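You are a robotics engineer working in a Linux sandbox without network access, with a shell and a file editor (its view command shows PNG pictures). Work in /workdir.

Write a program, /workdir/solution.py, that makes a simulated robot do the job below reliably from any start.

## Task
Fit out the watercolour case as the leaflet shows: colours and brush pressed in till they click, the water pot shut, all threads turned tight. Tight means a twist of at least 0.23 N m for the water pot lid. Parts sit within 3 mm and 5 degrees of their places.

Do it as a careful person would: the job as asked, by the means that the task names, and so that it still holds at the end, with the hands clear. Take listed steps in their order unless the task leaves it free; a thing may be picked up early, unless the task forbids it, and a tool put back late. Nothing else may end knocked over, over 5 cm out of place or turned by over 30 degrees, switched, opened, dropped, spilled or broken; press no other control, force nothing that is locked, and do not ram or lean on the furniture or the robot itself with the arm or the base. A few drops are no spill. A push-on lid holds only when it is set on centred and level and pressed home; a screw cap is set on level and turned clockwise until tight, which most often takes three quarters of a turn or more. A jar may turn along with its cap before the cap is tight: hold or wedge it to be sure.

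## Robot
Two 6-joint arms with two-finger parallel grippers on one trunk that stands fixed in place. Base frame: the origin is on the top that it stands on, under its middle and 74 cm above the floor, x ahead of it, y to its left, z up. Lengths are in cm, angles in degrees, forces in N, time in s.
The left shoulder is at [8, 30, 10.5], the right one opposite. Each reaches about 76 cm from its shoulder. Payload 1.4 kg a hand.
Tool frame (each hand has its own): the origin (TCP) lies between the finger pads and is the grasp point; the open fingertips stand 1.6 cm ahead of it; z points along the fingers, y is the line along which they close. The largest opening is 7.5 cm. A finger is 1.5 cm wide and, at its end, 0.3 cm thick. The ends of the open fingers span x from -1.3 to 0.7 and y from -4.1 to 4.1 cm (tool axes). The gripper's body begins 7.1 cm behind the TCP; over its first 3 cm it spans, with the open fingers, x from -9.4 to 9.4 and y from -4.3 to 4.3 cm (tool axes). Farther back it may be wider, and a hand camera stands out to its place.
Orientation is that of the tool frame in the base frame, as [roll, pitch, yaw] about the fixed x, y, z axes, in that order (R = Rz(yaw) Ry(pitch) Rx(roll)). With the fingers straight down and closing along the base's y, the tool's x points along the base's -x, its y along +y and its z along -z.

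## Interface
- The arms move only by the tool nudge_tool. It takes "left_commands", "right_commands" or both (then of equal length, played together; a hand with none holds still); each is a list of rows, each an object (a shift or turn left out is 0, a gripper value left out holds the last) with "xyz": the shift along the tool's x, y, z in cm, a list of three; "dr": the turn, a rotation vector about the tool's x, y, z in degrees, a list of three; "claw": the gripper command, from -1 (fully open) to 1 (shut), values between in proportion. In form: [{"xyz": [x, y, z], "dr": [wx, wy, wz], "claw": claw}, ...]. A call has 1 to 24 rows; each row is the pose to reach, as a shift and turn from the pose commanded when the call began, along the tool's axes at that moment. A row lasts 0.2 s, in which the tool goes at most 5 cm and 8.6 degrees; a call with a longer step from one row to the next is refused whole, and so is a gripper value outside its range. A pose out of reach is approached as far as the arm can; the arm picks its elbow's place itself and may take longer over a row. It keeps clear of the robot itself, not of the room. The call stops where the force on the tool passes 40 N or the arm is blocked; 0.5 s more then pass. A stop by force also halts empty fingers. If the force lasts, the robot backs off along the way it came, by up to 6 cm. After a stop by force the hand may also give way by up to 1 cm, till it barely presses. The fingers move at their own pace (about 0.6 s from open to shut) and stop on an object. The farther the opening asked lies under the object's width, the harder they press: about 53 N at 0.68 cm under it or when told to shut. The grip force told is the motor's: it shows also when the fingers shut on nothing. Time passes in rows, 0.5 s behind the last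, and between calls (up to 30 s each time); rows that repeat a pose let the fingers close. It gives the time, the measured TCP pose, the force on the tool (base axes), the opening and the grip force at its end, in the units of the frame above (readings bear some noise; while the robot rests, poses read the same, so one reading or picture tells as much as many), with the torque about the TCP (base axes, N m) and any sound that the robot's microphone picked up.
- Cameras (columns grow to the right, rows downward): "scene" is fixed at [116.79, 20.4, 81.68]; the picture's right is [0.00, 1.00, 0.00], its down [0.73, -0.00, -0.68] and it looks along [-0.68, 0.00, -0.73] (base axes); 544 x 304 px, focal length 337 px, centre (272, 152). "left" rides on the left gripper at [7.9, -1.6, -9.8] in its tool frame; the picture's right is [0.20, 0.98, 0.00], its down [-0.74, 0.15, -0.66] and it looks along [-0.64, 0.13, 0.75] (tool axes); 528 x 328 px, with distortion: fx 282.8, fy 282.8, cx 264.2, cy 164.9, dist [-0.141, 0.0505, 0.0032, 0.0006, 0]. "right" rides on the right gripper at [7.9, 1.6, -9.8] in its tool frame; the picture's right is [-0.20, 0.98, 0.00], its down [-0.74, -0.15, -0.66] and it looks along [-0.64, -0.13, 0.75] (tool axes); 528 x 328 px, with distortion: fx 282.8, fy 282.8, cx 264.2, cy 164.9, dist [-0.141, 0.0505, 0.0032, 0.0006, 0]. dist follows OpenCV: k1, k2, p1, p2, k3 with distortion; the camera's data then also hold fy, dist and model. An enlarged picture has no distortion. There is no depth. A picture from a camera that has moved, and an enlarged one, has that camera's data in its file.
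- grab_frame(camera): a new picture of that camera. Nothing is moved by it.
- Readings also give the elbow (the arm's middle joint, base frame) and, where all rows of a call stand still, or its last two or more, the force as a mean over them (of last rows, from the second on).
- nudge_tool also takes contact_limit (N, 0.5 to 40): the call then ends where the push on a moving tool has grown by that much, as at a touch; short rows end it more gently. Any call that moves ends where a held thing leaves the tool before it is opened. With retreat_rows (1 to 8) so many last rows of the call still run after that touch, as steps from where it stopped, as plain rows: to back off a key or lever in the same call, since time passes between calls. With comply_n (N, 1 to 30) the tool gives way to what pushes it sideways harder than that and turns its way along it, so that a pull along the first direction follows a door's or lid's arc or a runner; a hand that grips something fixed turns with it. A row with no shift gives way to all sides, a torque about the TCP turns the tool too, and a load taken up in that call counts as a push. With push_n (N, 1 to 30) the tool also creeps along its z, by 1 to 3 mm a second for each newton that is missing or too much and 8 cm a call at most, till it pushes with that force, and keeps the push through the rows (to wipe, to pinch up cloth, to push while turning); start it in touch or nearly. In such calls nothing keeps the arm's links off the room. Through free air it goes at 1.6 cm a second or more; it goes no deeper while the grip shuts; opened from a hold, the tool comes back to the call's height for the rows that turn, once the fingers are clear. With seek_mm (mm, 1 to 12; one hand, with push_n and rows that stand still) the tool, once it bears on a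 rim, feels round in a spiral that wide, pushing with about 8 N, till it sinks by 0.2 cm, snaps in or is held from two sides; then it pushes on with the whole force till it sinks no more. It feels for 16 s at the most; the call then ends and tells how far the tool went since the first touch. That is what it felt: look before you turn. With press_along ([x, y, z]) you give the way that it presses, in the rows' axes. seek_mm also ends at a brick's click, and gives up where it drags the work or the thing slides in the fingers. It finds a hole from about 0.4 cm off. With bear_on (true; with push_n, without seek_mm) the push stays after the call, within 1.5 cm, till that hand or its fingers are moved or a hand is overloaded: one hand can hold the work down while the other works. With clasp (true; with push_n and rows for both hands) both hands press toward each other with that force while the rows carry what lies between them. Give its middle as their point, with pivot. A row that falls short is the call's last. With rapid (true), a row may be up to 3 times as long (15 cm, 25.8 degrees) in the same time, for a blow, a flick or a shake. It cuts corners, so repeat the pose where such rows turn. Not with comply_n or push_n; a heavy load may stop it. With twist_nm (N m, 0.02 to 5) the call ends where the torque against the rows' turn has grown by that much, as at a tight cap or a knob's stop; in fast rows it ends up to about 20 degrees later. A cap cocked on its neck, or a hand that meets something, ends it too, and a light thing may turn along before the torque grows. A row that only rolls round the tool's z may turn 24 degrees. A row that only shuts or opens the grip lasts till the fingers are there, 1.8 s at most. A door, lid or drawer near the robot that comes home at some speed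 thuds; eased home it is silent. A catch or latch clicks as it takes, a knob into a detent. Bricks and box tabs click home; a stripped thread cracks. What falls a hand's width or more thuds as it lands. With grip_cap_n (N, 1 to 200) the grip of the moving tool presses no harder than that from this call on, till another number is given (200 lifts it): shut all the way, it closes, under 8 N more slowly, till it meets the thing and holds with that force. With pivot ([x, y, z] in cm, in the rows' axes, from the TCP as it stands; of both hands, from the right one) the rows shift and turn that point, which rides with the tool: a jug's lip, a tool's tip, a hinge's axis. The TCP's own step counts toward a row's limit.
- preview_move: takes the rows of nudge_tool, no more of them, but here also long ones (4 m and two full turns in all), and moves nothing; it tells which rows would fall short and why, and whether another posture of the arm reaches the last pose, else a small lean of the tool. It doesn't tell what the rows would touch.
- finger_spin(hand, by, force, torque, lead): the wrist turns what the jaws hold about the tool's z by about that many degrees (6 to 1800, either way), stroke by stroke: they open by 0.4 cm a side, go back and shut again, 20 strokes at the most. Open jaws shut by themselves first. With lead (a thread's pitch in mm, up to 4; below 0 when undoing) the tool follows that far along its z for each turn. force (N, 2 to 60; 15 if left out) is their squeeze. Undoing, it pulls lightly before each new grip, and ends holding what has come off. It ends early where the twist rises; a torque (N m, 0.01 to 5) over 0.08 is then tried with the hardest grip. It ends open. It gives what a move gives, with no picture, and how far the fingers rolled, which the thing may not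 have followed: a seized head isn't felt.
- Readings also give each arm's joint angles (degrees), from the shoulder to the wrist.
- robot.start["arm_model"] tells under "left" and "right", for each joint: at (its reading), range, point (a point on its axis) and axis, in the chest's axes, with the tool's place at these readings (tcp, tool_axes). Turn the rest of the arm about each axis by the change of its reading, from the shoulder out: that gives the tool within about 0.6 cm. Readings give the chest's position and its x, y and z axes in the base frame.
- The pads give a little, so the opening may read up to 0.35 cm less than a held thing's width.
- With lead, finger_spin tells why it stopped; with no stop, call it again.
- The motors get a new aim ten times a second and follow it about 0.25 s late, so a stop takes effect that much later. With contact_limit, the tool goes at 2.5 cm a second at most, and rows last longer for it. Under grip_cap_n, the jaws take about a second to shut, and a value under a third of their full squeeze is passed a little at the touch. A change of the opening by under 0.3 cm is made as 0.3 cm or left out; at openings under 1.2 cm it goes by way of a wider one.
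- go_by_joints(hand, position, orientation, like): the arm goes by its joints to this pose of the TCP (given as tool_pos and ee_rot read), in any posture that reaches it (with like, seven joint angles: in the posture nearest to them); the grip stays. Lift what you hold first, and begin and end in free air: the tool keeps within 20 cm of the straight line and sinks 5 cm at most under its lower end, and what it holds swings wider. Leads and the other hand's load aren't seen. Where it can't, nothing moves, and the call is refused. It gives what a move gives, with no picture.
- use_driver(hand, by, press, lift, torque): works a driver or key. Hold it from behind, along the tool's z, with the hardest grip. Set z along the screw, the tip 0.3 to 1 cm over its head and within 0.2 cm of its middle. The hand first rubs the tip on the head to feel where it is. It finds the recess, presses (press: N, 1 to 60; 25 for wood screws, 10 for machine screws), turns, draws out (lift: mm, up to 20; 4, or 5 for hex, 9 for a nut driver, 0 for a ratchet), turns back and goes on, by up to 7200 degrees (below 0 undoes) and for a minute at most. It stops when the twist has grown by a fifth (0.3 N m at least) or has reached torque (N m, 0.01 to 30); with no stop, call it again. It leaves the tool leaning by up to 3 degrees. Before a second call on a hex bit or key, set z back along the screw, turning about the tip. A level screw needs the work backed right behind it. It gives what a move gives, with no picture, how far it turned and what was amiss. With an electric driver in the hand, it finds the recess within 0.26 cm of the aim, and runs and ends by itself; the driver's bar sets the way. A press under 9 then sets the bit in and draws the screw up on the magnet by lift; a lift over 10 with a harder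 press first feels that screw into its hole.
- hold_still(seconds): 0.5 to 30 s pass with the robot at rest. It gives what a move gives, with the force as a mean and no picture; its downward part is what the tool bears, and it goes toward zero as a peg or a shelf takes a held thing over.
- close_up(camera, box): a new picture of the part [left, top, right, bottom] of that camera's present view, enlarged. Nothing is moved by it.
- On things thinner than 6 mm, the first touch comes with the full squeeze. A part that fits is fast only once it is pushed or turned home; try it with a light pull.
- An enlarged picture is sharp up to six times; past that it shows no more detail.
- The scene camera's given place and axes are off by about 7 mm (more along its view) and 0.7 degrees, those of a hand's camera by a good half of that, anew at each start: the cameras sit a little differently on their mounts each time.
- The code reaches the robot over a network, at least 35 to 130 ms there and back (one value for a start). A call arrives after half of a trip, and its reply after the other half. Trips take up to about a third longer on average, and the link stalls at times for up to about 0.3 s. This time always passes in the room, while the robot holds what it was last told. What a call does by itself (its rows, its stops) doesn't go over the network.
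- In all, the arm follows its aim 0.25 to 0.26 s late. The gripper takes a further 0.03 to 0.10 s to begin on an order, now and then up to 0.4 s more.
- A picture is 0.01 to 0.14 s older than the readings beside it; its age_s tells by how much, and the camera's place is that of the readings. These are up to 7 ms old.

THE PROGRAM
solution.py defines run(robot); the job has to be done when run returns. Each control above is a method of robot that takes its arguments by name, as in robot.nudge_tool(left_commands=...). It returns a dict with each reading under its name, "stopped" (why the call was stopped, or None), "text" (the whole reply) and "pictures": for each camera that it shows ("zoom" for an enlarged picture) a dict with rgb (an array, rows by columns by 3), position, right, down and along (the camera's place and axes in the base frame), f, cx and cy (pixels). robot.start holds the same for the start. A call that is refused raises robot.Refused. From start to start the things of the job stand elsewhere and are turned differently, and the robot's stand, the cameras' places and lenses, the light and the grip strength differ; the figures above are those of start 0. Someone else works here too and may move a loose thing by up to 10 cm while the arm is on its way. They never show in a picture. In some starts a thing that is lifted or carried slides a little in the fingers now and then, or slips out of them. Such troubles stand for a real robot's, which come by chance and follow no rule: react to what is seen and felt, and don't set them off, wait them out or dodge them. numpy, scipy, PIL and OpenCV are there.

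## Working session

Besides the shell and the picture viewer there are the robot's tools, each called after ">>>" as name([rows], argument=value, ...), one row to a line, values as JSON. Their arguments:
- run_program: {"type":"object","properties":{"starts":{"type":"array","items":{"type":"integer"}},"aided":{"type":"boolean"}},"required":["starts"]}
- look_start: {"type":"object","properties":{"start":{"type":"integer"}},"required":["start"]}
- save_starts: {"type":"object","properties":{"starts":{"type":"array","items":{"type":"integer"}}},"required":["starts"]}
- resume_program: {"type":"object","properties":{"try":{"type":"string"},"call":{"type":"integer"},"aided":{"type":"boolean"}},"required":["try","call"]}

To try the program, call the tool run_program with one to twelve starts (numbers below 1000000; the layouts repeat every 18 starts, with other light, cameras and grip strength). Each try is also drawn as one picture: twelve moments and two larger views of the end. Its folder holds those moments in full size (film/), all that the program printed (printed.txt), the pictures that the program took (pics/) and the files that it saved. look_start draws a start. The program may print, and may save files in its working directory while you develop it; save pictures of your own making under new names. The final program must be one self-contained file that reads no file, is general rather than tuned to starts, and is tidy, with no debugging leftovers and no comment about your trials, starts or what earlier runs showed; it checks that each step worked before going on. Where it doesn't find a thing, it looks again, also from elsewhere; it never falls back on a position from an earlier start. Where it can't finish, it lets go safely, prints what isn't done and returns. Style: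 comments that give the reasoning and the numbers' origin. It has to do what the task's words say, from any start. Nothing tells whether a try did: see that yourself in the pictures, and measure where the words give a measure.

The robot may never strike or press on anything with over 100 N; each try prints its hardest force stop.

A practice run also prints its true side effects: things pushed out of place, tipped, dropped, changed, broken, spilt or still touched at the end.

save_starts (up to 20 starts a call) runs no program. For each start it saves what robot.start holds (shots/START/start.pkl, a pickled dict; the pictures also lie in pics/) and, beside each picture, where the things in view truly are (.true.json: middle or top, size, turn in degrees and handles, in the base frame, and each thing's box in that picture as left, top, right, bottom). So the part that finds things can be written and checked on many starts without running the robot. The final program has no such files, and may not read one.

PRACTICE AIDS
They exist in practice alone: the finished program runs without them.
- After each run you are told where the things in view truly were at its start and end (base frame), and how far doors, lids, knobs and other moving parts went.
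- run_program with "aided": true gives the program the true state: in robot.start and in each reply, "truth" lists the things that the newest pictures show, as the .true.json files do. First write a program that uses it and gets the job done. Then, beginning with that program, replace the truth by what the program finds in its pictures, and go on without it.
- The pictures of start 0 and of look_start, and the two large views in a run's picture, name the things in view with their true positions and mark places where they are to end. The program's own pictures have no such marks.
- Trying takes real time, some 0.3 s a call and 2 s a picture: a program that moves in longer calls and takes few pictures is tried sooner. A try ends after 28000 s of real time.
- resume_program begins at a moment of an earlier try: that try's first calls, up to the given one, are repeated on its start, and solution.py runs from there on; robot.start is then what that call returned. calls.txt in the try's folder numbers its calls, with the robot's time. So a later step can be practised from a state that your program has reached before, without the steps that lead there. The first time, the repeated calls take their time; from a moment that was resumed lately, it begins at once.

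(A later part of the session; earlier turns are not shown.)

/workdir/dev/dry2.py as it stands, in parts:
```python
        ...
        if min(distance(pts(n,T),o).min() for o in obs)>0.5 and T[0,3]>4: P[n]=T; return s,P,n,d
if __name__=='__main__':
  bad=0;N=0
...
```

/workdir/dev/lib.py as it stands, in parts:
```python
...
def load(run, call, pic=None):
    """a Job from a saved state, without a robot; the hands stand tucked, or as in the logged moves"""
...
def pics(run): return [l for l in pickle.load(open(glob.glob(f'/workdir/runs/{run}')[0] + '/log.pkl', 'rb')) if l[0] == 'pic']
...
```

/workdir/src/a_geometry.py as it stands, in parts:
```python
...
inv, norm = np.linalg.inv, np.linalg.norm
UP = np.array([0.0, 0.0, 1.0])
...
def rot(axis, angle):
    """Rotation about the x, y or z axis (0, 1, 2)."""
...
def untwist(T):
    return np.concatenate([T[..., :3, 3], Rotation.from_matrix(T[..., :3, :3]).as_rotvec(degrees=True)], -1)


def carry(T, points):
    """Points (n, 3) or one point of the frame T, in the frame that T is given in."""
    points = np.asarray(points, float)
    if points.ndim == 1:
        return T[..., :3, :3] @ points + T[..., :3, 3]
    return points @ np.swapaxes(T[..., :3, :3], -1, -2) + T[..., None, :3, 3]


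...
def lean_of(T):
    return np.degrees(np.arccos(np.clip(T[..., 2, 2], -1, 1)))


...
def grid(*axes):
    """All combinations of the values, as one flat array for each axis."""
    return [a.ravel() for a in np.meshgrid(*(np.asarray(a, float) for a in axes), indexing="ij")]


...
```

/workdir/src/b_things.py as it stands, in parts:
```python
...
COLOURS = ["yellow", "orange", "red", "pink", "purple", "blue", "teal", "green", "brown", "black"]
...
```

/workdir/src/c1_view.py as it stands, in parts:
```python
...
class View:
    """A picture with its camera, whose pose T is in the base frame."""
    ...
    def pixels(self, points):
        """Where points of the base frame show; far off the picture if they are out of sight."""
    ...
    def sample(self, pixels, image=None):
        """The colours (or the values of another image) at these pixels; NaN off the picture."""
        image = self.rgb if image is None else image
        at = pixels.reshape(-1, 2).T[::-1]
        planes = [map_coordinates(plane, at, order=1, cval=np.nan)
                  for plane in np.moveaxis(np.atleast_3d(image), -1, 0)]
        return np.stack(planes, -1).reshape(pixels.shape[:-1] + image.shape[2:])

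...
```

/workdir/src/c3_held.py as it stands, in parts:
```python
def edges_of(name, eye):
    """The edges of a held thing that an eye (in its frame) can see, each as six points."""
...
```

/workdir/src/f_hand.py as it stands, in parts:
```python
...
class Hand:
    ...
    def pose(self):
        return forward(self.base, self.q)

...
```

```bash
cd /workdir && cat src/i_job.py
```

```text
# ======================================================================================
# The job
# ======================================================================================

CLOCKWISE = np.arange(0, -360, -10)  # azimuths of the tool as it turns the lid
LID_GRASP = grasp(0.0, 0.0, 0.3)
# The second hand holds the pot low and a little from below, with its fingertips 1.2 cm past the
# axis. That keeps it over 1 cm from the first, however that is turned.
POT_GRASP = tool(1.2 * UP, 0, 102) @ pose(p=(0, 0, -0.4))
STAND_OFF = pose(p=(0, 0, -10))  # where the second hand waits, from its hold on the pot
TIGHT = 0.36  # N m: the 0.23 that is asked, and three times the scatter of the reading


class Job(Handler):
    def __init__(self, robot):
        super().__init__(robot)
        self.tight = False

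    # ---------------------------------------------------------------- into the case

    def clicked(self):
        return any("snap" in sound or "click" in sound for sound in self.robot.heard)

    def press(self, forces):
        """Press down ever harder, till the click."""
        for force in forces:
            if self.clicked() or self.hand.bear([-force * UP] * 2):
                break
        self.hand.relax()

    def lay_in(self, name, seats, depth):
        """Fetch a part and lower it into one of its seats (poses in the case's frame), which begin
        that much higher. It ends with the part there, still held."""
        hand, (G, widths) = self.hand, grasps_of(name)
        # A hand that leans little sees and presses best.
        possible = self.costs((self.things["case"] @ seats[:2, None] @ G).reshape(-1, 4, 4), widths.min() + self.RELEASE, [name]) < np.inf
        if not possible.any():
            raise Trouble(f"the place of the {name} is out of reach")
        steepest = max(np.resize(tilt_of(G), len(possible))[possible].min() + 11, 31)
        seat = seats[self.fetch(name, lambda: self.things["case"] @ seats, steepest)]

        def target(rise):
            return shifted(self.things["case"] @ seat @ inv(self.in_hand), rise * UP)

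        for _ in range(4):
            aimed = target(0)
            if not self.hover(aimed):
                raise Trouble(f"the hand can't bring the {name} to its place")
            self.look()
            self.see_load(self.view)
            if not self.see_case(self.view):
                self.look_at_case()
                aimed = target(0)
                self.hover(aimed)
            if norm(target(0)[:3, 3] - aimed[:3, 3]) < 1:
                break
        if self.costs(target(0)[None], hand.opening + self.RELEASE, [name])[0] == np.inf:
            raise Trouble(f"the hand has no room at the place of the {name}")
        hand.settle(target(depth + 1.6), 0.2)
        for _ in range(3):
            hand.settle(target(depth + 0.4), 0.07)
            view = hand.look()
            self.see_load(view)
            self.see_case(view)
            if norm((target(0) - hand.pose)[:2, 3]) < 0.1:
                break
        self.robot.heard.clear()
        hand.follow(hand.line(target(0)), 0.2)
        # A light push to each side in turn lets it slide off the lead-in; a firmer one, off the rim.
        # Nothing guides the brush lengthwise, so that is only pushed across.
        for push, count in ((1.5, 4), (3.0, 8)):
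            if not self.clicked():
                angles = [90, 270] if name == "brush" else [0, 180, 90, 270, 45, 225, 135, 315][:count]
                sides = push * heading(yaw_of(self.things["case"]) + np.repeat(angles, 2))
                hand.bear(np.r_[sides, [[0, 0, 0]]] - 3 * UP)
            if self.clicked() or hand.pose[2, 3] - target(0)[2, 3] < 0.55 * depth:
                return seat
        raise Trouble(f"the {name} doesn't go into its place")

    def press_on_top(self, name, point):
        """Press a part that lies in its place with the shut fingertips."""
        hand = self.hand
        T = touches(point, *grid(np.arange(0, 360, 15), np.arange(0, 41, 5), [0]))
        cost = self.costs(T, 0, [name])
        hand.grip = 1
        if cost.min() == np.inf or not self.hover(T[cost.argmin()]):
            raise Trouble(f"the fingertips don't reach the {name}")
        hand.settle(shifted(T[cost.argmin()], 0.6 * UP), 0.15)
        hand.follow(hand.line(shifted(T[cost.argmin()], -0.2 * UP)), 0.15)
        self.press((5, 14, 19, 24, 30))
        self.rise()

    def click_in(self, name):
        """Press a colour into its well, or the brush into its clips."""
        if name == "brush":
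            seat = self.lay_in(name, level(*BRUSH_SEAT)[None], CLIP_TOP - BRUSH_SEAT[2])
        else:
            seat = self.lay_in(name, level(*WELLS[name], np.array([0, 180])), BOARD[2] - WELLS[name][2])
        self.press((8, 13, 18, 23))
        self.let_go()
        self.things[name] = self.things["case"] @ seat
        if not self.clicked():
            self.press_on_top(name, carry(self.things[name], UP * HEIGHTS[name]))
        if not self.clicked():
            raise Trouble(f"the {name} doesn't click")
        self.seated.add(name)

    def seat_pot(self):
        name = "shut pot"
        if self.held:  # it hangs askew after the twisting; the table squares it
            self.set_down(self.free_spots(name))
        seat = self.lay_in(name, level(*RING, np.arange(0, 360, 30)), RING_TOP - RING[2])
        self.hand.bear([-5 * UP] * 2)
        self.hand.relax()
        self.let_go()
        # Nothing clicks here, so look. A pot that stood on the ring would be 1.1 cm higher or 0.5 cm off.
        self.look()
        self.see_case(self.view)
        self.things[name] = self.things["case"] @ seat
        fit = fit_round(self.view, self.things[name], name, (0.6, 0.6, 0.6, 0, 0, 0), 14)
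        off = carry(inv(self.things[name]), fit.T[:3, 3])
        DEBUG(self, ('seat', fit.share, *off))
        if fit.share < 0.5 or norm(off[:2]) > 0.45 or off[2] > 0.6:
            if fit.share >= 0.5:
                self.things[name] = fit.T
            raise Trouble("the pot doesn't stand in its ring")
        self.seated.add(name)

    # ---------------------------------------------------------------- the lid

    def ready_other_hand(self):
        """Calibrate the other arm too. Both arms see the case, which ties their maps together."""
        self.tuck()
        with self.other_hand() as hand:
            hand.frame = np.eye(4)
            try:
                case = self.calibrate()[2]
            finally:
                self.tuck()
        self.look_at_case()
        frame = upright(self.things["case"]) @ inv(case)
        span = norm(carry(frame, WAIST[hand.side]) - WAIST[self.hand.side])
        if abs(span - norm(WAIST["left"] - WAIST["right"])) > 1.5 or abs(yaw_of(frame)) > 14:
            raise Trouble("the arms disagree on where the case is")
        hand.frame = frame

    def turns_at(self, pot, without):
        """The longest run of azimuths through which the hand can turn the lid of a pot at this pose."""
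        possible = self.costs(pot @ level(0, 0, LID_SHUT, CLOCKWISE) @ LID_GRASP, 2 * LID_RADIUS + self.OPEN, without) < np.inf
        lengths = np.cumprod([np.roll(possible, -k) for k in range(len(possible))], axis=0).sum(0)
        return CLOCKWISE[lengths.argmax()] + CLOCKWISE[:lengths.max()]

    def fetch_upright(self, name, goals):
        """Take a round thing with the fingers straight down; its azimuth then counts as the tool's."""
        self.fetch(name, goals, 1)
        self.in_hand = self.in_hand @ level(0, 0, 0, yaw_of(inv(self.in_hand) @ pose(FINGERS_DOWN)))

    def regrip_lid(self, lids):
        """Open the fingers, turn back through these poses of the lid, and grip it at the first."""
        hand = self.hand
        hand.set_opening(2 * LID_RADIUS + self.OPEN)
        hand.follow(inverse(hand.base, lids[::-1] @ LID_GRASP))
        hand.settle(lids[0] @ LID_GRASP, 0.12)
        hand.set_opening(0)
        if abs(hand.opening - self.width) > 0.3:
            raise Trouble("the grip missed the lid")

    def screw_lid(self):
        """Set the lid on the pot and run it down its thread. It ends with the fingers still on it."""
        hand = self.hand
        if "pot" not in self.things:
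            self.search("pot")

        def turns(pot):
            return self.turns_at(level(*pot[:2, 3]), ["pot", "lid"])

        if len(turns(self.things["pot"])) < 14:
            spots = self.free_spots("pot").reshape(-1, 12, 4, 4)
            room = np.array([len(turns(spot[0])) for spot in spots])
            spots = spots[room >= min(room.max(), 16)].reshape(-1, 4, 4)
            self.fetch("pot", lambda: spots)
            self.set_down(spots)

        def lid_at(height, azimuth):
            return level(*self.things["pot"][:2, 3], height, azimuth)

        self.fetch_upright("lid", lambda: lid_at(LID_SET, CLOCKWISE[::3]))
        for _ in range(3):
            azimuths = turns(self.things["pot"])[1:-1]
            if len(azimuths) < 7:
                raise Trouble("no room to turn the lid")
            self.travel(inverse(hand.base, lid_at(11.5, azimuths[0]) @ inv(self.in_hand)))  # lower down, the lid hides the pot
            if self.refind("pot"):
                break
        else:
            raise Trouble("the pot doesn't stay in its place")
        self.see_load(self.view)
        hand.settle(lid_at(LID_SET + 1.8, azimuths[0]) @ inv(self.in_hand), 0.2)
        self.see_load(hand.look())
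        hand.settle(lid_at(LID_SET + 0.6, azimuths[0]) @ inv(self.in_hand), 0.08)
        hand.follow(hand.line(lid_at(LID_SET - 0.1, azimuths[0]) @ inv(self.in_hand)), 0.15)
        self.round = ["shut pot"]
        try:
            self.run_down(azimuths)
        except Trouble:
            self.let_go()
            raise
        finally:
            self.lost_at["shut pot"] = self.things.pop("pot")[:3, 3]
            self.things.pop("lid", None)
        self.held, self.in_hand = "shut pot", self.in_hand @ level(0, 0, -LID_SHUT)

    def run_down(self, azimuths):
        """The thread takes a turn and a half. Pressed down with 16 N, the pot stands still for that
        and then slips round on the table, at about 0.12 N m."""
        hand, turned = self.hand, 0
        while turned < 640:
            if turned:
                self.regrip_lid(level(*(hand.pose @ self.in_hand)[:2, 3], max(LID_SET - PITCH * turned / 360, LID_SHUT), azimuths))
                self.in_hand = inv(LID_GRASP)
            hand.bear([-6 * UP])
            way = level(*(hand.pose @ self.in_hand)[:3, 3], azimuths[1:]) @ inv(self.in_hand)
            if hand.follow(inverse(hand.base, way), press=16):
                raise Trouble("turning the lid was stopped: " + hand.reply["stopped"])
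            hand.relax()
            turned += azimuths[0] - azimuths[-1]

    def lift_by_lid(self):
        """If the thread has taken, the pot comes along."""
        self.rise(8)
        self.round = ["pot"]
        self.look()
        if "pot" in self.seen:
            self.held, self.round, self.in_hand = "lid", ["lid", "pot"], self.in_hand @ level(0, 0, LID_SHUT)
            raise Trouble("the lid's thread has not taken")
        self.round = ["shut pot"]

    def meeting(self):
        """A pose of the pot in the air where the other hand can hold it, and the azimuths through
        which this one can turn its lid. So high up, the wrist needs the pot to lean a little."""
        x, y, z, turn, lean = grid(np.arange(24, 47, 4), np.arange(-28, 29, 4), [9, 12, 15], [-20, 0, 20], [10, 20, 30])
        feet = np.c_[x, y, z]
        out, across = (bearing(feet - WAIST[hand.side]) for hand in (self.hand, self.other))
        pots = pose(rot(2, out) @ rot(1, -lean) @ rot(2, across + turn - out), feet)
        with self.other_hand():
            cost = self.costs(pots @ POT_GRASP, 7.5, ["other arm"]) + self.costs(pots @ POT_GRASP @ STAND_OFF, 7.5, [])
        cost += self.costs(pots @ level(0, 0, LID_SHUT, out - across - turn) @ LID_GRASP, 2 * LID_RADIUS + self.OPEN, ["other arm"])
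        cost += (lean / 20) ** 2 + 0.03 * norm(feet - self.hand.pose[:3, 3], axis=1)
        cost[self.over_table(feet) < 2] = np.inf
        for k in np.argsort(cost)[:40]:
            azimuths = self.turns_at(pots[k], ["other arm"])
            if cost[k] < np.inf and len(azimuths) >= 14:
                return pots[k], azimuths[len(azimuths) // 2 - 6:][:12]
        raise Trouble("no room for both hands at the pot")

    def tighten(self):
        """The table can't hold the pot against the twist that is asked, so the other hand does."""
        hand, (pot, azimuths) = self.hand, self.meeting()

        def twist_read():
            return hand.reply[hand.side + "_moment"] @ pot[:3, 2]

        with self.other_hand() as other:
            other.grip = -1
            self.travel(inverse(other.base, pot @ POT_GRASP @ STAND_OFF))
        try:
            self.travel(inverse(hand.base, pot @ level(0, 0, 0, azimuths[0]) @ inv(self.in_hand)))
            self.see_load(hand.look())
            # A turn in free air shows how much of the twist that is read is the wrist's own friction.
            hand.move(pot @ level(0, 0, 0, azimuths[1]) @ inv(self.in_hand))
            friction = twist_read()
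            pot[:3, 3] = (hand.pose @ self.in_hand)[:3, 3]
            other.settle(pot @ POT_GRASP @ pose(p=(0, 0, -4)), 0.3)
            other.settle(pot @ POT_GRASP, 0.25)
            other.set_opening(0)
            DEBUG(self, ('gripped', friction))
            if not -0.45 < other.opening - 2 * POT_RADIUS < 0.25:
                raise Trouble("the other hand missed the pot")
            for stroke in range(8):
                if stroke:
                    self.regrip_lid(hand.pose @ self.in_hand @ level(0, 0, LID_SHUT, azimuths[1:] - azimuths[-1]))
                    self.in_hand = inv(level(0, 0, LID_SHUT) @ LID_GRASP)
                start = hand.pose @ self.in_hand
                # The twist grows by about 0.07 N m in each of these steps.
                for angle in np.arange(5, azimuths[1] - azimuths[-1] + 1, 5):
                    if hand.follow(inverse(hand.base, start @ level(0, 0, 0, -angle) @ inv(self.in_hand))):
                        raise Trouble("tightening was stopped: " + hand.reply["stopped"])
                    DEBUG(self, (angle, twist_read() - friction))
                    if twist_read() - friction >= TIGHT:
                        self.tight = True
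                        break
                hand.relax()
                if self.tight:
                    return
            raise Trouble("the lid doesn't get tight")
        finally:
            if hand.grip < 1:  # a mishap between two strokes: the pot must not fall
                hand.set_opening(0)
            with self.other_hand():
                other.set_opening(7.5)
                if norm(other.pose[:3, 3] - pot[:3, 3]) < 8:
                    other.move(other.pose @ STAND_OFF)
                self.tuck()

    def shut_pot(self):
        name = "shut pot"
        if name in self.round and self.held != name:  # after a mishap: see whether the lid is still on
            self.round = ROUND
            with contextlib.suppress(Trouble):
                self.search(name)
            self.round = ["lid", "pot"] if "pot" in self.things else [name]
        if self.tight:
            return
        if name in self.round:
            self.fetch_upright(name, lambda: self.free_spots(name))
        else:
            self.screw_lid()
        if self.hand.pose[2, 3] < 12:
            self.lift_by_lid()
        self.tighten()

    # ---------------------------------------------------------------- the whole

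    def recover(self):
        """Get the hand clear after a step has failed."""
        self.robot.hold_still(seconds=0.5)
        self.hand.aim = None
        self.still_held()
        if self.hand.pose[2, 3] < 8:
            self.rise()

    def attempt(self, step, *arguments):
        """Do a step, and again if it fails; tells whether it worked."""
        for _ in range(4):
            try:
                step(*arguments)
                return True
            except Exception as trouble:  # a fit that breaks down must not leave a part in the hand either
                print(f"{step.__name__}: {trouble}")
                DEBUG(self, trouble)
                with contextlib.suppress(Trouble):
                    self.recover()
        return False

    def clear_off(self):
        if self.held:
            self.set_down(self.free_spots(self.held))
        self.tuck()


def run(robot):
    job = Job(robot)
    if not job.attempt(job.survey):
        print("Not done: the case was not found, so nothing is fitted.")
        return
    # What fails at first gets a second turn, when the table is emptier.
    for name in 2 * ORDER + 2 * ["brush"]:
        if name not in job.seated:
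            job.attempt(job.click_in, name)
    if job.attempt(job.ready_other_hand) and job.attempt(job.shut_pot):
        job.attempt(job.seat_pot)
    job.attempt(job.clear_off)
    undone = [name for name in ORDER + ["brush", "shut pot"] if name not in job.seated]
    print("Not in place: " + ", ".join(undone) if undone else "All parts are in place.")


def DEBUG(*a): pass
```

```bash
cd /workdir && cat tmp/q12.py; echo -----; cat tmp/q13.py; echo ----; cat dev/lib.py; ls runs | tail -30
```

```text
from dev.lib import *
import sys
for run in sys.argv[1:]:
    print('\n',run,end=''); last=None
    for k,p in enumerate(pics(run)):
        n=p[8]
        if not n or n not in COLOURS: continue
        T0=p[2]@p[6]
        c=[x for x in (p[10] or []) if x['name']=='watercolour block']
        if not c: continue
        t=min(c,key=lambda x:norm(np.array(x['centre'])-carry(T0,UP*.8))+3*abs(x['centre'][2]-carry(T0,UP*.8)[2]))
        if abs(t['centre'][2]-carry(T0,UP*.8)[2])>1: continue
        v=View(p[1]); ih,s=find_in_hand(v,p[2],n,p[6])
        T1=p[2]@ih
        d=untwist(ih@inv(p[6])); d[:3]=carry(ih,UP*.8)-carry(p[6],UP*.8)
        if n!=last: print('\n ',n[:4],'t%.0f'%tilt_of(inv(p[6])),end=':')
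        last=n
        print(' [%.2f d%.1f,%.1f dz %.1f>%.1f T%.0f>%.0f/%d]'%(s,d[0],d[2],carry(T0,UP*.8)[2]-t['centre'][2],carry(T1,UP*.8)[2]-t['centre'][2],lean_of(T0),lean_of(T1),t['tilt']),end='')
-----
from dev.lib import *
for run in ('044_start66','044_start69','040_start9'):
  P=[p for p in pics(run) if 'ready' in p[4]]
  for k,p in enumerate(P[:3 if run=='044_start66' else 9]):
    v=View(p[1]); last=p[5]['case']; seated=p[7]
    case,score=find_case(v,last,14,30,seated)
    f=fit_patches(v,case,*well_colours(seated),(1.5,1.5,1.5,5,5,5),9)
    s=v.eye-case[:3,3]
    print(run[4:],k,'score %.1f share %.2f'%(score,f.share),'slant %.0f dist %.0f'%(np.degrees(np.arccos(s[2]/norm(s))),norm(s)),untwist(inv(last)@case)[[0,1,5]].round(1),untwist(inv(last)@f.T).round(1))
ims=[]
for run,tag,j in (('044_start58','black',0),('044_start58','blue',0),('044_start66','green',4)):
    P=[p for p in pics(run) if p[4]==tag and p[8]==tag]
    p=P[j]; v=View(p[1]); ih,s=find_in_hand(v,p[2],tag,p[6]); print(s,untwist(ih@inv(p[6])),tilt_of(inv(p[6])))
    K=5; im=cv2.resize(v.rgb,None,fx=K,fy=K,interpolation=cv2.INTER_CUBIC)
    for H,col in ((p[6],(255,0,255)),(ih,(0,255,0))):
        for e in edges_of(tag,carry(inv(p[2]@H),v.eye)): draw(im,v,carry(p[2]@H,e),col,False,K)
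    ims.append(im[95*K:195*K,210*K:320*K])
wr(tile(ims,3))
----
import glob,pickle,json,time,sys
exec(''.join(open(f).read() for f in sorted(glob.glob('/workdir/src/*.py'))))
np.set_printoptions(precision=2,suppress=True,linewidth=170)
def wr(im,f='tmp/a.png'): cv2.imwrite(f,np.ascontiguousarray(np.clip(im,0,255).astype(np.uint8)[...,::-1]))
def tile(ims,c):
    H=max(i.shape[0] for i in ims);W=max(i.shape[1] for i in ims)
    ims=[np.pad(i,((0,H-i.shape[0]),(0,W-i.shape[1]),(0,0))) for i in ims]
    ims+=[ims[0]*0]*(-len(ims)%c)
    return np.vstack([np.hstack(ims[i:i+c]) for i in range(0,len(ims),c)])
def things(s):
    d={}
    for c in ('scene','left','right'):
        for t in json.load(open(f'/workdir/shots/{s%18}/pics/000_{c}.true.json'))['things']:
            if 'size' in t: d.setdefault((t['name'],tuple(t['centre'])),t)
    return list(d.values())
def draw(im,v,P,col=(255,0,255),closed=True,k=1):
    cv2.polylines(im,[np.round(np.clip((v.pixels(P)+.5)*k-.5,-3000,3000)*8).astype(np.int32)],closed,col,1,cv2.LINE_AA,3)
exec(open('/workdir/dev/layouts.py').read())
def vload(f):
    d=json.load(open(f[:-4]+'.json'));d['rgb']=cv2.imread(f)[...,::-1];return View(d)

class Fake:
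    class Refused(Exception): pass
    def __init__(self, s): self.start = pickle.load(open(f'/workdir/shots/{s}/start.pkl', 'rb'))
def load(run, call, pic=None):
    """a Job from a saved state, without a robot; the hands stand tucked, or as in the logged moves"""
    d0 = glob.glob(f'/workdir/runs/{run}')[0]
    d = pickle.load(open(f'{d0}/state_{call:04d}.pkl' if call is not None else f'{d0}/state.pkl', 'rb'))
    w = Job(Fake(0)); side = d.pop('side')
    w.hand, w.other = sorted(w.hands.values(), key=lambda h: h.side != side)
    for s, v in d.pop('HANDS').items(): vars(w.hands[s]).update(v)
    vars(w).update(d)
    t = 1e9 if call is None else float(open(f'{d0}/calls.txt').read().splitlines()[max(call - 1, 0)].split()[1]) + .2
    for m in pickle.load(open(f'{d0}/moves.pkl', 'rb')):
        if m['t'] <= t: w.hands[m['side']].read = m['read']
    return w
def pics(run): return [l for l in pickle.load(open(glob.glob(f'/workdir/runs/{run}')[0] + '/log.pkl', 'rb')) if l[0] == 'pic']
def why(w, poses, opening, without):
    """which obstacle limits each pose"""
    for T in poses:
        for up in (0, w.RISE):
            q = inverse(w.hand.base, shifted(T, up * UP))
            if not w.hand.room(q) > 0: print('  tilt %.0f up %d reach' % (tilt_of(T), up), q); continue
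            pts, rad = arm_balls(w.hand.base, q, hand_balls(w.hand.side, opening))
            g = {n: min((distance(pts, o) - rad).min() for o in solids_of(n, P)) for n, P in w.things.items() if n not in without}
            n = min(g, key=g.get); k = min(((distance(pts, o) - rad).min(), (distance(pts, o) - rad).argmin()) for o in solids_of(n, w.things[n]))[1]
            print('  tilt %.0f up %d' % (tilt_of(T), up), q, n, '%.1f' % g[n], 'ball', k, len(rad), w.space(opening, without, False).gaps(q).T)
027_start40
027_start41
027_start42
028_start41
029_start41
030_start41
031_start41
032_start41
033_start0
033_start12
033_start17
033_start4
034_start0
035_start4
036_start4
037_start0
037_start4
038_start1
039_start19
039_start24
040_start9
041_start54
041_start57
042_start56
042_start61
043_start54
044_start58
044_start64
044_start66
044_start69
```

```bash
cd /workdir && cat dev/log.py; cat dev/e20.py; cat mk py
```

```text
import pickle, time, traceback
np.set_printoptions(precision=2, suppress=True, linewidth=170)
import sys
TEXT = []; LOG = []; MOVES = []; TAG = ['']; W = []
def save(): pickle.dump(TEXT, open('text.pkl', 'wb')); pickle.dump(LOG, open('log.pkl', 'wb')); pickle.dump(MOVES, open('moves.pkl', 'wb'))
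def pack(v): return dict(rgb=v.rgb.astype(np.uint8),right=v.T[:3,0],down=v.T[:3,1],along=v.T[:3,2],position=v.eye,f=v.f[0],fy=v.f[1],cx=v.centre[0]+.5,cy=v.centre[1]+.5,dist=v.dist)
_look = Hand.look
def _logged(self):
    v = _look(self); w = W and W[0]
    LOG.append(('pic', pack(v), self.pose, self.opening, TAG[0], dict(w.things) if W else None, W and w.in_hand, W and set(w.seated), W and w.held, self.reply['t'], LAST[0])); return v
Hand.look = _logged
LAST = [None]; CALLS = [0]
_ga = Link.__getattr__
def _getattr(self, control):
    f = _ga(self, control)
    def call(**k):
        CALLS[0] += 1
        r = f(**k)
        if 'truth' in r: LAST[0] = r['truth']
        s = W[0].hand.side if W else 'left'
        TEXT.append((CALLS[0], control, r.get('t'), [l for l in r['text'].splitlines() if l.startswith('heard')], r.get(s + '_tool_pos'), r.get(s + '_wrist_force'), r.get(s + '_gripper_width'), W and W[0].hand.pose[:3, 3], sys._getframe(2).f_code.co_name))
        if r['stopped']: print('  STOP', CALLS[0], r.get('t'), r['stopped'])
        for l in r['text'].splitlines():
            if l.startswith('heard') and 'snap' not in l: print('  ', CALLS[0], r.get('t'), l)
        return r
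    return call
Link.__getattr__ = _getattr
_follow = Hand.follow
def _lfollow(self, way, pace=1.0, press=0.0, **k):
    before = self.read; sense0 = self.sense; r = _follow(self, way, pace, press, **k)
    import sys
    if self.aim is not None: MOVES.append(dict(side=self.side, before=before, read=self.read, aims=self.aims, miss=self.miss, sense=self.sense, sense0=sense0, pace=pace, press=press, by=sys._getframe(1).f_code.co_name, t=self.reply['t'], lag=self.lag.copy(), held=W and W[0].held))
    return r
Hand.follow = _lfollow
def keep(w, name='state.pkl'):
    d = {k: v for k, v in vars(w).items() if k not in ('robot', 'hands', 'hand', 'other', 'view')}
    d['side'] = w.hand.side; d['HANDS'] = {s: {k: getattr(h, k) for k in ('errors', 'lag', 'mount', 'frame', 'grip', 'sense')} for s, h in w.hands.items()}
    pickle.dump(d, open(name, 'wb'))
def revive(robot, path):
    r = robot.hold_still(seconds=0.5)
    robot.start = {**r, 'pictures': {s: robot.grab_frame(camera=s)['pictures'][s] for s in MIRROR}}
    w = Job(robot); d = pickle.load(open(path, 'rb')); side = d.pop('side')
    w.hand, w.other = sorted(w.hands.values(), key=lambda h: h.side != side)
    for s, v in d.pop('HANDS').items(): vars(w.hands[s]).update(v)
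    vars(w).update(d)
    for n in LOOSE: w.doubts.setdefault(n, 2)
    return w
_init = Job.__init__
def _linit(self, robot): _init(self, robot); W[:] = [self]
Job.__init__ = _linit
def traced(cls, name, show=lambda *a, **k: ''):
    f = getattr(cls, name)
    def g(self, *a, **k):
        print(' .', CALLS[0], name, show(self, *a, **k), end=''); return f(self, *a, **k)
    g.__name__ = name; setattr(cls, name, g)
traced(Job, 'search', lambda s, n: n); traced(Job, 'drag', lambda s, n, T, d: '%s %s t%.0f %s' % (n, s.things[n][:2, 3].round(), tilt_of(T), d[:2].round())); traced(Job, 'set_down', lambda s, n: s.held); traced(Job, 'press_on_top'); traced(Job, 'put_aside', lambda s, n, a: n); traced(Job, 'ease_leaflet_back'); traced(Job, 'look_at_case'); traced(Job, 'tighten')
traced(Job, 'pick', lambda s, n, G, w: 'r%.0f t%.0f' % (norm(s.things[n][:2, 3] - WAIST[s.hand.side][:2]), tilt_of(s.things[n] @ G)))
_see_load = Job.see_load
def _lsee(self, view):
    a = self.in_hand; _see_load(self, view); d = untwist(self.in_hand @ inv(a)); d[:3] = self.in_hand[:3, 3] - a[:3, 3]
    if norm(d[:3]) > 0.3 or norm(d[3:]) > 3.5: print('  . slid', CALLS[0], self.held, d)
Job.see_load = _lsee
_attempt = Job.attempt
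def _lattempt(self, step, *a):
    TAG[0] = a[0] if a else step.__name__
    keep(self, 'state_%04d.pkl' % CALLS[0]); t0 = time.process_time()
    print('\n==' if not a else ' ==', CALLS[0], '%.0f' % self.hand.reply['t'], *(a or [step.__name__]), end='')
    return _attempt(self, step, *a)
Job.attempt = _lattempt
_run = run
def run(robot):
    try: _run(robot)
    finally: keep(W[0]); save(); print('calls', CALLS[0], 'cpu %.0f' % time.process_time())
def DEBUG(w, tag):
    if isinstance(tag, Exception):
        if not isinstance(tag, Trouble): print(''.join(traceback.format_exception(tag)[-4:]))
    else: print('', ','.join('%.2f' % x for x in tag[1:]), end='')

# drops blocks on purpose while they are carried, and lets the job recover
DROP = [None]; RNG = np.random.default_rng(int(open('/workdir/tmp/seed').read()) if False else 1)
_travel = Job.travel
def _dtravel(self, q, margin=2.0):
    if not (self.held and DROP[0]): return _travel(self, q, margin)
    hand = self.hand; way = self.space().route(hand.q, q, margin); DROP[0] -= 1
    if len(way) < 6: way = self.space().dense([hand.q, q + [RNG.choice([-14, 14]), 0, 0, 0, 0, 0]])
    k = max(int(len(way) * RNG.uniform(0.3, 1)), 3); real = self.robot.robot
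    class Proxy:
        Refused = real.Refused
        def __getattr__(s, n):
            if n != 'nudge_tool': return getattr(real, n)
            def f(**a):
                rows = a[hand.side + '_commands']
                if len(rows) < 24:
                    for r in rows[-3:]: r['claw'] = 1 - (hand.opening + 0.7) / 3.75
                return real.nudge_tool(**a)
            return f
    self.robot.robot = Proxy(); hand.follow(way[:k]); self.robot.robot = real
    hand.set_opening(0); at = hand.pose[:3, 3]
    self.robot.hold_still(seconds=1); v = self.scene_view()
    B = [x for x in LAST[0] if x['name'] == 'watercolour block']; taken = [self.things[n][:2, 3] for n in COLOURS if n in self.things]
    B.sort(key=lambda x: -min(min(norm(np.array(x['centre'][:2]) - p) for p in taken), 2) + 0.05 * norm(np.array(x['centre'][:2]) - at[:2]))
    print('\n  DROP', CALLS[0], self.held, at.round(1), '->', B[0]['centre'], 'tilt', B[0]['tilt'], end='')
    raise Trouble('dropped')
Job.travel = _dtravel
def run(robot):
    w = revive(robot, '/workdir/runs/041_start54/state_0199.pkl')
    try:
        for name in ('black', 'green', 'teal', 'brown'):
            DROP[0] = 3
            w.attempt(w.click_in, name)
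    finally: keep(w); save()
#!/bin/sh
cd /workdir; cat src/*.py "$@" > solution.py; python3 -m pyflakes solution.py 2>/dev/null; python3 -m py_compile solution.py
#!/bin/bash
rm -f /workdir/tmp/a.png
PYTHONPATH=/workdir:$PYTHONPATH exec python3 "$@"
```

```bash
cd /workdir && ./py tmp/q12.py 044_start58 044_start66 | cut -c1-330; ./py tmp/q13.py
```

```text
 044_start58
  purp t10: [0.61 d-0.0,-0.0 dz -0.1>-0.1 T0>2/0] [0.64 d0.0,-0.0 dz -0.0>-0.0 T0>1/2] [0.63 d0.0,0.0 dz -0.1>-0.1 T0>0/3]
  pink t21: [0.49 d-0.2,-0.1 dz -0.3>-0.1 T0>0/0] [0.48 d0.0,-0.0 dz -0.1>-0.1 T0>1/1] [0.52 d0.0,0.0 dz -0.0>-0.0 T0>0/2] [0.49 d0.0,0.0 dz -0.2>-0.2 T0>0/2]
  red t5: [0.64 d-0.0,-0.0 dz -0.1>-0.1 T0>2/0] [0.66 d0.0,-0.0 dz -0.1>-0.1 T0>1/2]
  oran t0: [0.60 d0.0,-0.0 dz -0.2>-0.2 T1>3/0] [0.61 d0.0,0.0 dz -0.1>-0.1 T1>1/3]
  yell t4: [0.52 d-0.0,0.0 dz -0.1>-0.1 T0>0/1] [0.57 d0.0,0.0 dz -0.0>-0.0 T1>1/1]
  blac t15: [0.72 d-0.2,-0.2 dz -0.1>0.0 T1>17/1] [0.72 d0.3,0.2 dz 0.0>0.0 T1>20/19] [0.79 d0.1,0.0 dz -0.1>-0.2 T1>1/1] [0.78 d0.0,0.0 dz -0.0>-0.0 T1>1/2]
  brow t16: [0.65 d-0.2,-0.2 dz -0.3>-0.0 T1>1/1] [0.68 d0.0,-0.0 dz -0.1>-0.1 T1>1/2] [0.66 d0.0,0.0 dz -0.0>-0.0 T1>1/3] [0.65 d0.0,0.0 dz -0.1>-0.1 T1>1/2]
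  gree t0: [0.60 d0.0,0.0 dz -0.1>-0.1 T0>1/0] [0.66 d0.0,0.0 dz -0.0>-0.0 T0>2/1]
  teal t9: [0.65 d0.2,-0.0 dz -0.1>-0.1 T1>1/2] [0.66 d0.0,-0.0 dz -0.1>-0.0 T0>0/1]
  blue t39: [0.64 d0.3,-0.0 dz 0.0>-0.1 T1>18/1] [0.61 d0.0,0.0 dz -0.1>-0.1 T10>10/8] [0.67 d0.1,0.0 dz -0.1>-0.1 T1>5/0] [0.68 d-0.0,0.0 dz -0.1>-0.1 T0>0/5]
 044_start66
  purp t10: [0.64 d-0.0,-0.0 dz 0.0>0.0 T0>2/1] [0.66 d0.0,0.0 dz 0.1>0.1 T1>1/2] [0.68 d0.0,0.0 dz 0.0>0.0 T0>0/2] [0.69 d0.0,0.0 dz 0.0>0.0 T0>0/2]
  pink t35: [0.44 d-0.2,-0.1 dz -0.2>0.0 T1>1/1] [0.46 d0.1,0.0 dz 0.1>0.0 T0>0/0] [0.51 d0.0,0.0 dz 0.1>0.1 T0>0/0] [0.50 d0.0,0.0 dz 0.0>0.0 T0>0/0]
  red t5: [0.60 d0.1,0.0 dz -0.0>-0.1 T0>2/1] [0.66 d0.0,0.0 dz -0.0>-0.1 T0>1/2]
  oran t5: [0.57 d0.0,-0.0 dz 0.0>0.0 T1>2/1] [0.55 d0.0,0.0 dz -0.0>-0.0 T0>0/1] [0.55 d0.0,0.0 dz -0.0>-0.0 T0>0/1]
  yell t0: [0.53 d-0.0,-0.0 dz -0.0>0.0 T1>1/1] [0.57 d0.0,0.0 dz 0.1>0.1 T0>1/0] [0.57 d0.0,0.0 dz 0.0>0.0 T1>1/1] [0.56 d0.0,0.0 dz 0.0>0.0 T0>0/1]
  blac t15: [0.68 d-0.1,-0.0 dz -0.1>-0.1 T1>1/1] [0.73 d0.0,0.0 dz 0.0>0.0 T1>1/0] [0.72 d0.0,0.0 dz -0.1>-0.1 T0>0/1] [0.71 d0.0,0.0 dz -0.0>-0.0 T0>0/1]
  brow t35: [0.56 d-0.1,-0.0 dz -0.1>-0.0 T1>1/1] [0.62 d0.0,0.0 dz 0.1>0.1 T1>1/1] [0.63 d0.0,0.0 dz 0.0>0.0 T0>0/0] [0.64 d0.0,0.0 dz -0.0>-0.0 T1>1/0]
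  gree t10: [0.65 d0.2,0.1 dz -0.0>-0.1 T0>1/1] [0.67 d0.0,-0.0 dz -0.0>-0.0 T0>1/1] [0.67 d0.0,0.0 dz -0.1>-0.1 T0>0/2] [0.67 d0.0,0.0 dz -0.1>-0.1 T1>1/2] [0.61 d0.4,-0.0 dz -0.1>-0.2 T0>13/13] [0.66 d0.0,-0.0 dz -0.1>-0.1 T0>0/1]
  teal t10: [0.58 d0.1,0.0 dz -0.0>-0.0 T0>1/0] [0.62 d0.0,-0.0 dz 0.0>0.0 T0>1/1]
start66 0 score 4.4 share 0.20 slant 59 dist 43 [  3.   -2.3 -12.5] [  1.8  -1.5  -0.1   1.9   4.1 -11.6]
start66 1 score 4.1 share 0.21 slant 61 dist 52 [ 4.3 -2.2 -7.5] [ 2.9 -1.3  0.6  0.6  0.5 -5.6]
start66 2 score 4.3 share 0.16 slant 59 dist 52 [ 5.3  0.7 -5. ] [ 4.   1.1  0.1  3.5  1.5 -2.5]
start69 0 score 5.0 share 0.46 slant 55 dist 38 [-2.7  0.8  0. ] [-0.9 -0.3 -2.3  0.4  3.1  2.2]
start69 1 score 6.3 share 0.82 slant 41 dist 29 [-1.6 -0.4  0. ] [-0.5 -0.1 -1.8  1.2  2.2  2.7]
start69 2 score 8.6 share 0.56 slant 55 dist 38 [0.5 0.7 5. ] [ 0.3  0.5 -0.1 -0.  -0.3  2.5]
start69 3 score 8.0 share 0.53 slant 56 dist 48 [0.7 0.4 2.5] [ 0.9  0.2 -0.2  0.1 -0.3  1.5]
start69 4 score 8.1 share 0.39 slant 55 dist 48 [-0.4 -0.2  0. ] [ 0.  -0.1 -0.3  0.2 -0.1  1.5]
start69 5 score 7.8 share 0.35 slant 59 dist 49 [-0.2  0.4  0. ] [ 0.3  0.2 -0.4 -0.1  0.3  0.8]
start69 6 score 8.1 share 0.45 slant 59 dist 41 [0.2 0.5 0. ] [ 0.3  0.5 -0.3  0.1  0.8  0.6]
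start69 7 score 8.1 share 0.29 slant 59 dist 49 [0.2 0.5 0. ] [ 0.2  0.3 -0.2 -0.1  0.5  0.8]
start69 8 score 8.3 share 0.58 slant 59 dist 32 [-0.4  0.7  0. ] [ 0.2  0.5 -0.5 -0.1  0.2  0.8]
start9 0 score 8.2 share 0.60 slant 58 dist 41 [2.  0.7 7.5] [ 1.6  0.6  0.2 -1.5 -1.5  3.5]
start9 1 score 8.2 share 0.59 slant 58 dist 48 [0.9 0.8 5. ] [ 0.8  0.7 -0.  -0.7 -1.   3.3]
start9 2 score 8.4 share 0.50 slant 58 dist 41 [ 0.6 -0.  -2.5] [ 0.6  0.  -0.1  0.3  0.3  1. ]
start9 3 score 8.5 share 0.55 slant 57 dist 33 [1.5 0.8 2.5] [ 0.9  0.6  0.1 -0.4 -0.3  0.7]
start9 4 score 8.6 share 0.47 slant 56 dist 49 [0.3 0.3 2.5] [ 0.4  0.5 -0.2  0.1  0.2  0.9]
start9 5 score 8.8 share 0.56 slant 55 dist 39 [ 0.6 -0.   2.5] [ 0.4  0.4 -0.   0.1 -0.3  0.8]
start9 6 score 8.6 share 0.62 slant 50 dist 40 [-0.   0.   2.5] [ 0.2  0.2 -0.2  0.3 -0.   0.6]
start9 7 score 5.5 share 0.53 slant 33 dist 26 [ 0.   0.6 -2.5] [-0.1  0.   0.   0.1 -0.1 -0.2]
0.7208895175171751 [  0.23  -0.    -0.     0.   -18.     0.  ] 15.032736083571184
0.6357464790755752 [-0.17  0.1   0.12 -0.   18.   -0.  ] 39.39034194285507
0.610711973306068 [-0.03  0.    0.02 -0.   13.   -0.  ] 10.147130667030446
```

View /workdir/tmp/a.png

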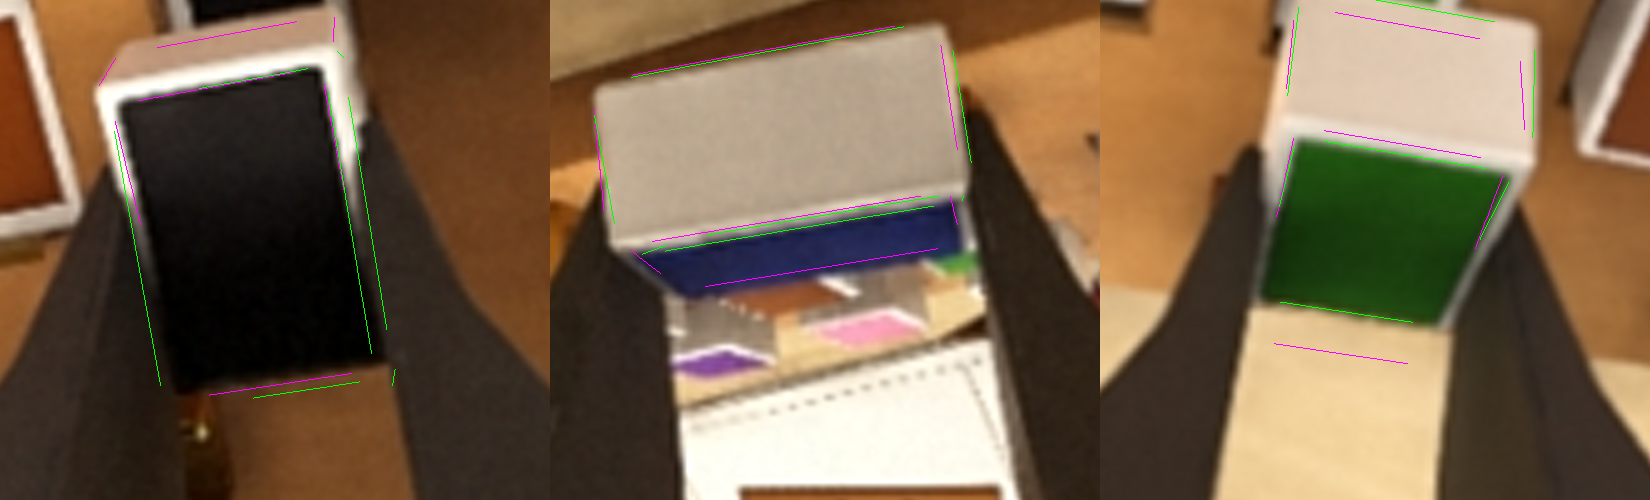

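```bash
cd /workdir && cat > tmp/h1.py <<'E'
# dataset of held blocks whose pose is confirmed by the truth
from dev.lib import *
import os
D=[]
for d in sorted(glob.glob('runs/0[34]*')):
    run=os.path.basename(d)
    if not os.path.exists(d+'/log.pkl'): continue
    try: P=pics(run)
    except Exception: continue
    for k,p in enumerate(P):
        if len(p)<11: continue
        n=p[8]
        if not n or n not in COLOURS: continue
        T0=p[2]@p[6]
        c=[x for x in (p[10] or []) if x['name']=='watercolour block']
        if not c: continue
        t=min(c,key=lambda x:norm(np.array(x['centre'])-carry(T0,UP*.8))+3*abs(x['centre'][2]-carry(T0,UP*.8)[2]))
        if abs(t['centre'][2]-carry(T0,UP*.8)[2])>1: continue
        D.append(dict(run=run,k=k,pic=p[1],tool=p[2],ih=p[6],name=n,tilt=t['tilt'],z=t['centre'][2]))
print(len(D), len({d['run'] for d in D}))
pickle.dump(D,open('tmp/held.pkl','wb'))
E
./py tmp/h1.py; ls -la tmp/held.pkl
```

```text
303 12
-rw-r--r-- 1 agent agent 157681249 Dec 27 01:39 tmp/held.pkl
```

```bash
cd /workdir && cat > tmp/h2.py <<'E'
from dev.lib import *
import sys
from multiprocessing import Pool
def fih(view, tool_pose, name, in_hand, pen=0.02, cap=2, px=5, off=0, rotpen=0.0):
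    light = cv2.GaussianBlur(view.rgb.mean(2), (0, 0), 4)[..., None] + 25
    slopes = np.concatenate(np.gradient(cv2.GaussianBlur(view.rgb, (0, 0), 0.6), axis=(1, 0)), axis=2) / light
    pads = pose(p=(0, 0, 0.95))
    points = carry(inv(pads) @ in_hand, edges_of(name, carry(inv(tool_pose @ in_hand), view.eye)).reshape(-1, 3))
    sight = carry(inv(tool_pose @ pads), view.eye)
    best, sight = np.zeros(4), sight / norm(sight)
    for steps, counts in (((0.1, 0.1, 0.1, 6), (10, 1, 8, 4)), ((0.04, 0.04, 0.05, 2), (3, 2, 3, 2)), ((0.02, 0.02, 0.02, 1), (2, 1, 2, 1))):
        slides = best + np.array(grid(*(step * np.arange(-n, n + 1) for step, n in zip(steps, counts)))).T
        moves = pads @ pose(rot(1, slides[:, 3]), slides[:, :3])
        at = view.pixels(carry(tool_pose @ moves, points)).reshape(len(moves), -1, 6, 2)
        along = np.gradient(at, axis=2)
        along /= norm(along, axis=-1, keepdims=True) + 1e-9
        seen = np.nan_to_num(view.sample(at, slopes))
        across = seen[..., :3] * along[..., 1:] - seen[..., 3:] * along[..., :1]
        strengths = np.sqrt(norm(across.mean(2), axis=-1))
        if px:
            d = at[:, 1:3] - at[:, :1]
            apart = np.abs((d[..., 0] * along[:, :1, :, 1] - d[..., 1] * along[:, :1, :, 0]).mean(2))
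            strengths[:, 1:3] *= np.clip((apart-off) / px, 0, 1)
        else: strengths[:, 1] *= np.minimum(np.abs(at[:, 1, :, 1] - at[:, 0, :, 1]).mean(1) / 5, 1)
        strength = strengths.mean(1)
        k = (strength - pen * np.minimum(np.abs(slides) / [0.3, 0.2, 0.15, 2], cap).sum(1) - rotpen*np.abs(slides[:,3])
             - 0.12 * np.abs(slides[:, :3] @ sight)).argmax()
        best = slides[k]
    return moves[k] @ inv(pads) @ in_hand, strength[k]
D=pickle.load(open('tmp/held.pkl','rb'))
V=[dict(px=0),dict(px=3,off=1.5),dict(px=3,off=1.5,rotpen=0.002)]
def one(i):
    d=D[i]; v=View(d['pic']); out=[]
    rng=np.random.default_rng(i)
    prior_ok=abs(lean_of(d['tool']@d['ih'])-d['tilt'])<4
    res=[fih(v,d['tool'],d['name'],d['ih'],**o) for o in V]
    for ih,s in res:
        T=d['tool']@ih; out.append((lean_of(T)-d['tilt'],carry(T,UP*.8)[2]-d['z'],s))
    # a slide: the prior is off from the confirmed fit
    ref=res[-1][0]; pads=pose(p=(0,0,.95))
    sl=pads@pose(rot(1,rng.choice([0,1])*rng.uniform(-15,15)),[rng.uniform(-.5,.5),0,rng.uniform(-.5,.5)])@inv(pads)
    out2=[]
    if i%2==0:
      for o in V:
        ih,s=fih(v,d['tool'],d['name'],sl@ref,**o); e=(d['tool']@ih)[:3,3]-(d['tool']@ref)[:3,3]
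        out2.append((norm(e[:2]),abs(e[2]),norm(untwist(inv(ref)@ih)[3:])))
    return prior_ok,out,out2
if __name__=='__main__':
    with Pool(2) as p: R=p.map(one,range(len(D)))
    for j,o in enumerate(V):
        a=np.array([r[1][j] for r in R]); ok=np.array([r[0] for r in R])
        bad=np.flatnonzero(np.abs(a[:,0])>6)
        b=np.array([r[2][j] for r in R if r[2]])
        print(o,'tilt err>6:',[(D[i]['run'][4:],D[i]['name'],int(a[i,0]),bool(ok[i])) for i in bad],'z>.25',(np.abs(a[:,1])>.25).sum())
        print('   slid: xy>.15 %d >.3 %d  z>.25 %d rot>6 %d of %d'%((b[:,0]>.15).sum(),(b[:,0]>.3).sum(),(b[:,1]>.25).sum(),(b[:,2]>6).sum(),len(b)))
E
time OMP_NUM_THREADS=1 ./py tmp/h2.py
```

```text
{'px': 0} tilt err>6: [('start57', 'blue', 10, False), ('start61', 'black', 6, True), ('start58', 'black', 16, True), ('start58', 'blue', 17, True)] z>.25 2
   slid: xy>.15 40 >.3 14  z>.25 25 rot>6 10 of 152
{'px': 3, 'off': 1.5} tilt err>6: [('start57', 'blue', 10, False), ('start61', 'black', 6, True)] z>.25 2
   slid: xy>.15 39 >.3 12  z>.25 22 rot>6 9 of 152
{'px': 3, 'off': 1.5, 'rotpen': 0.002} tilt err>6: [('start57', 'blue', 10, False), ('start58', 'black', -18, False)] z>.25 2
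   slid: xy>.15 38 >.3 12  z>.25 22 rot>6 18 of 152
real	1m46.664s
user	3m16.501s
sys	0m13.443s
```

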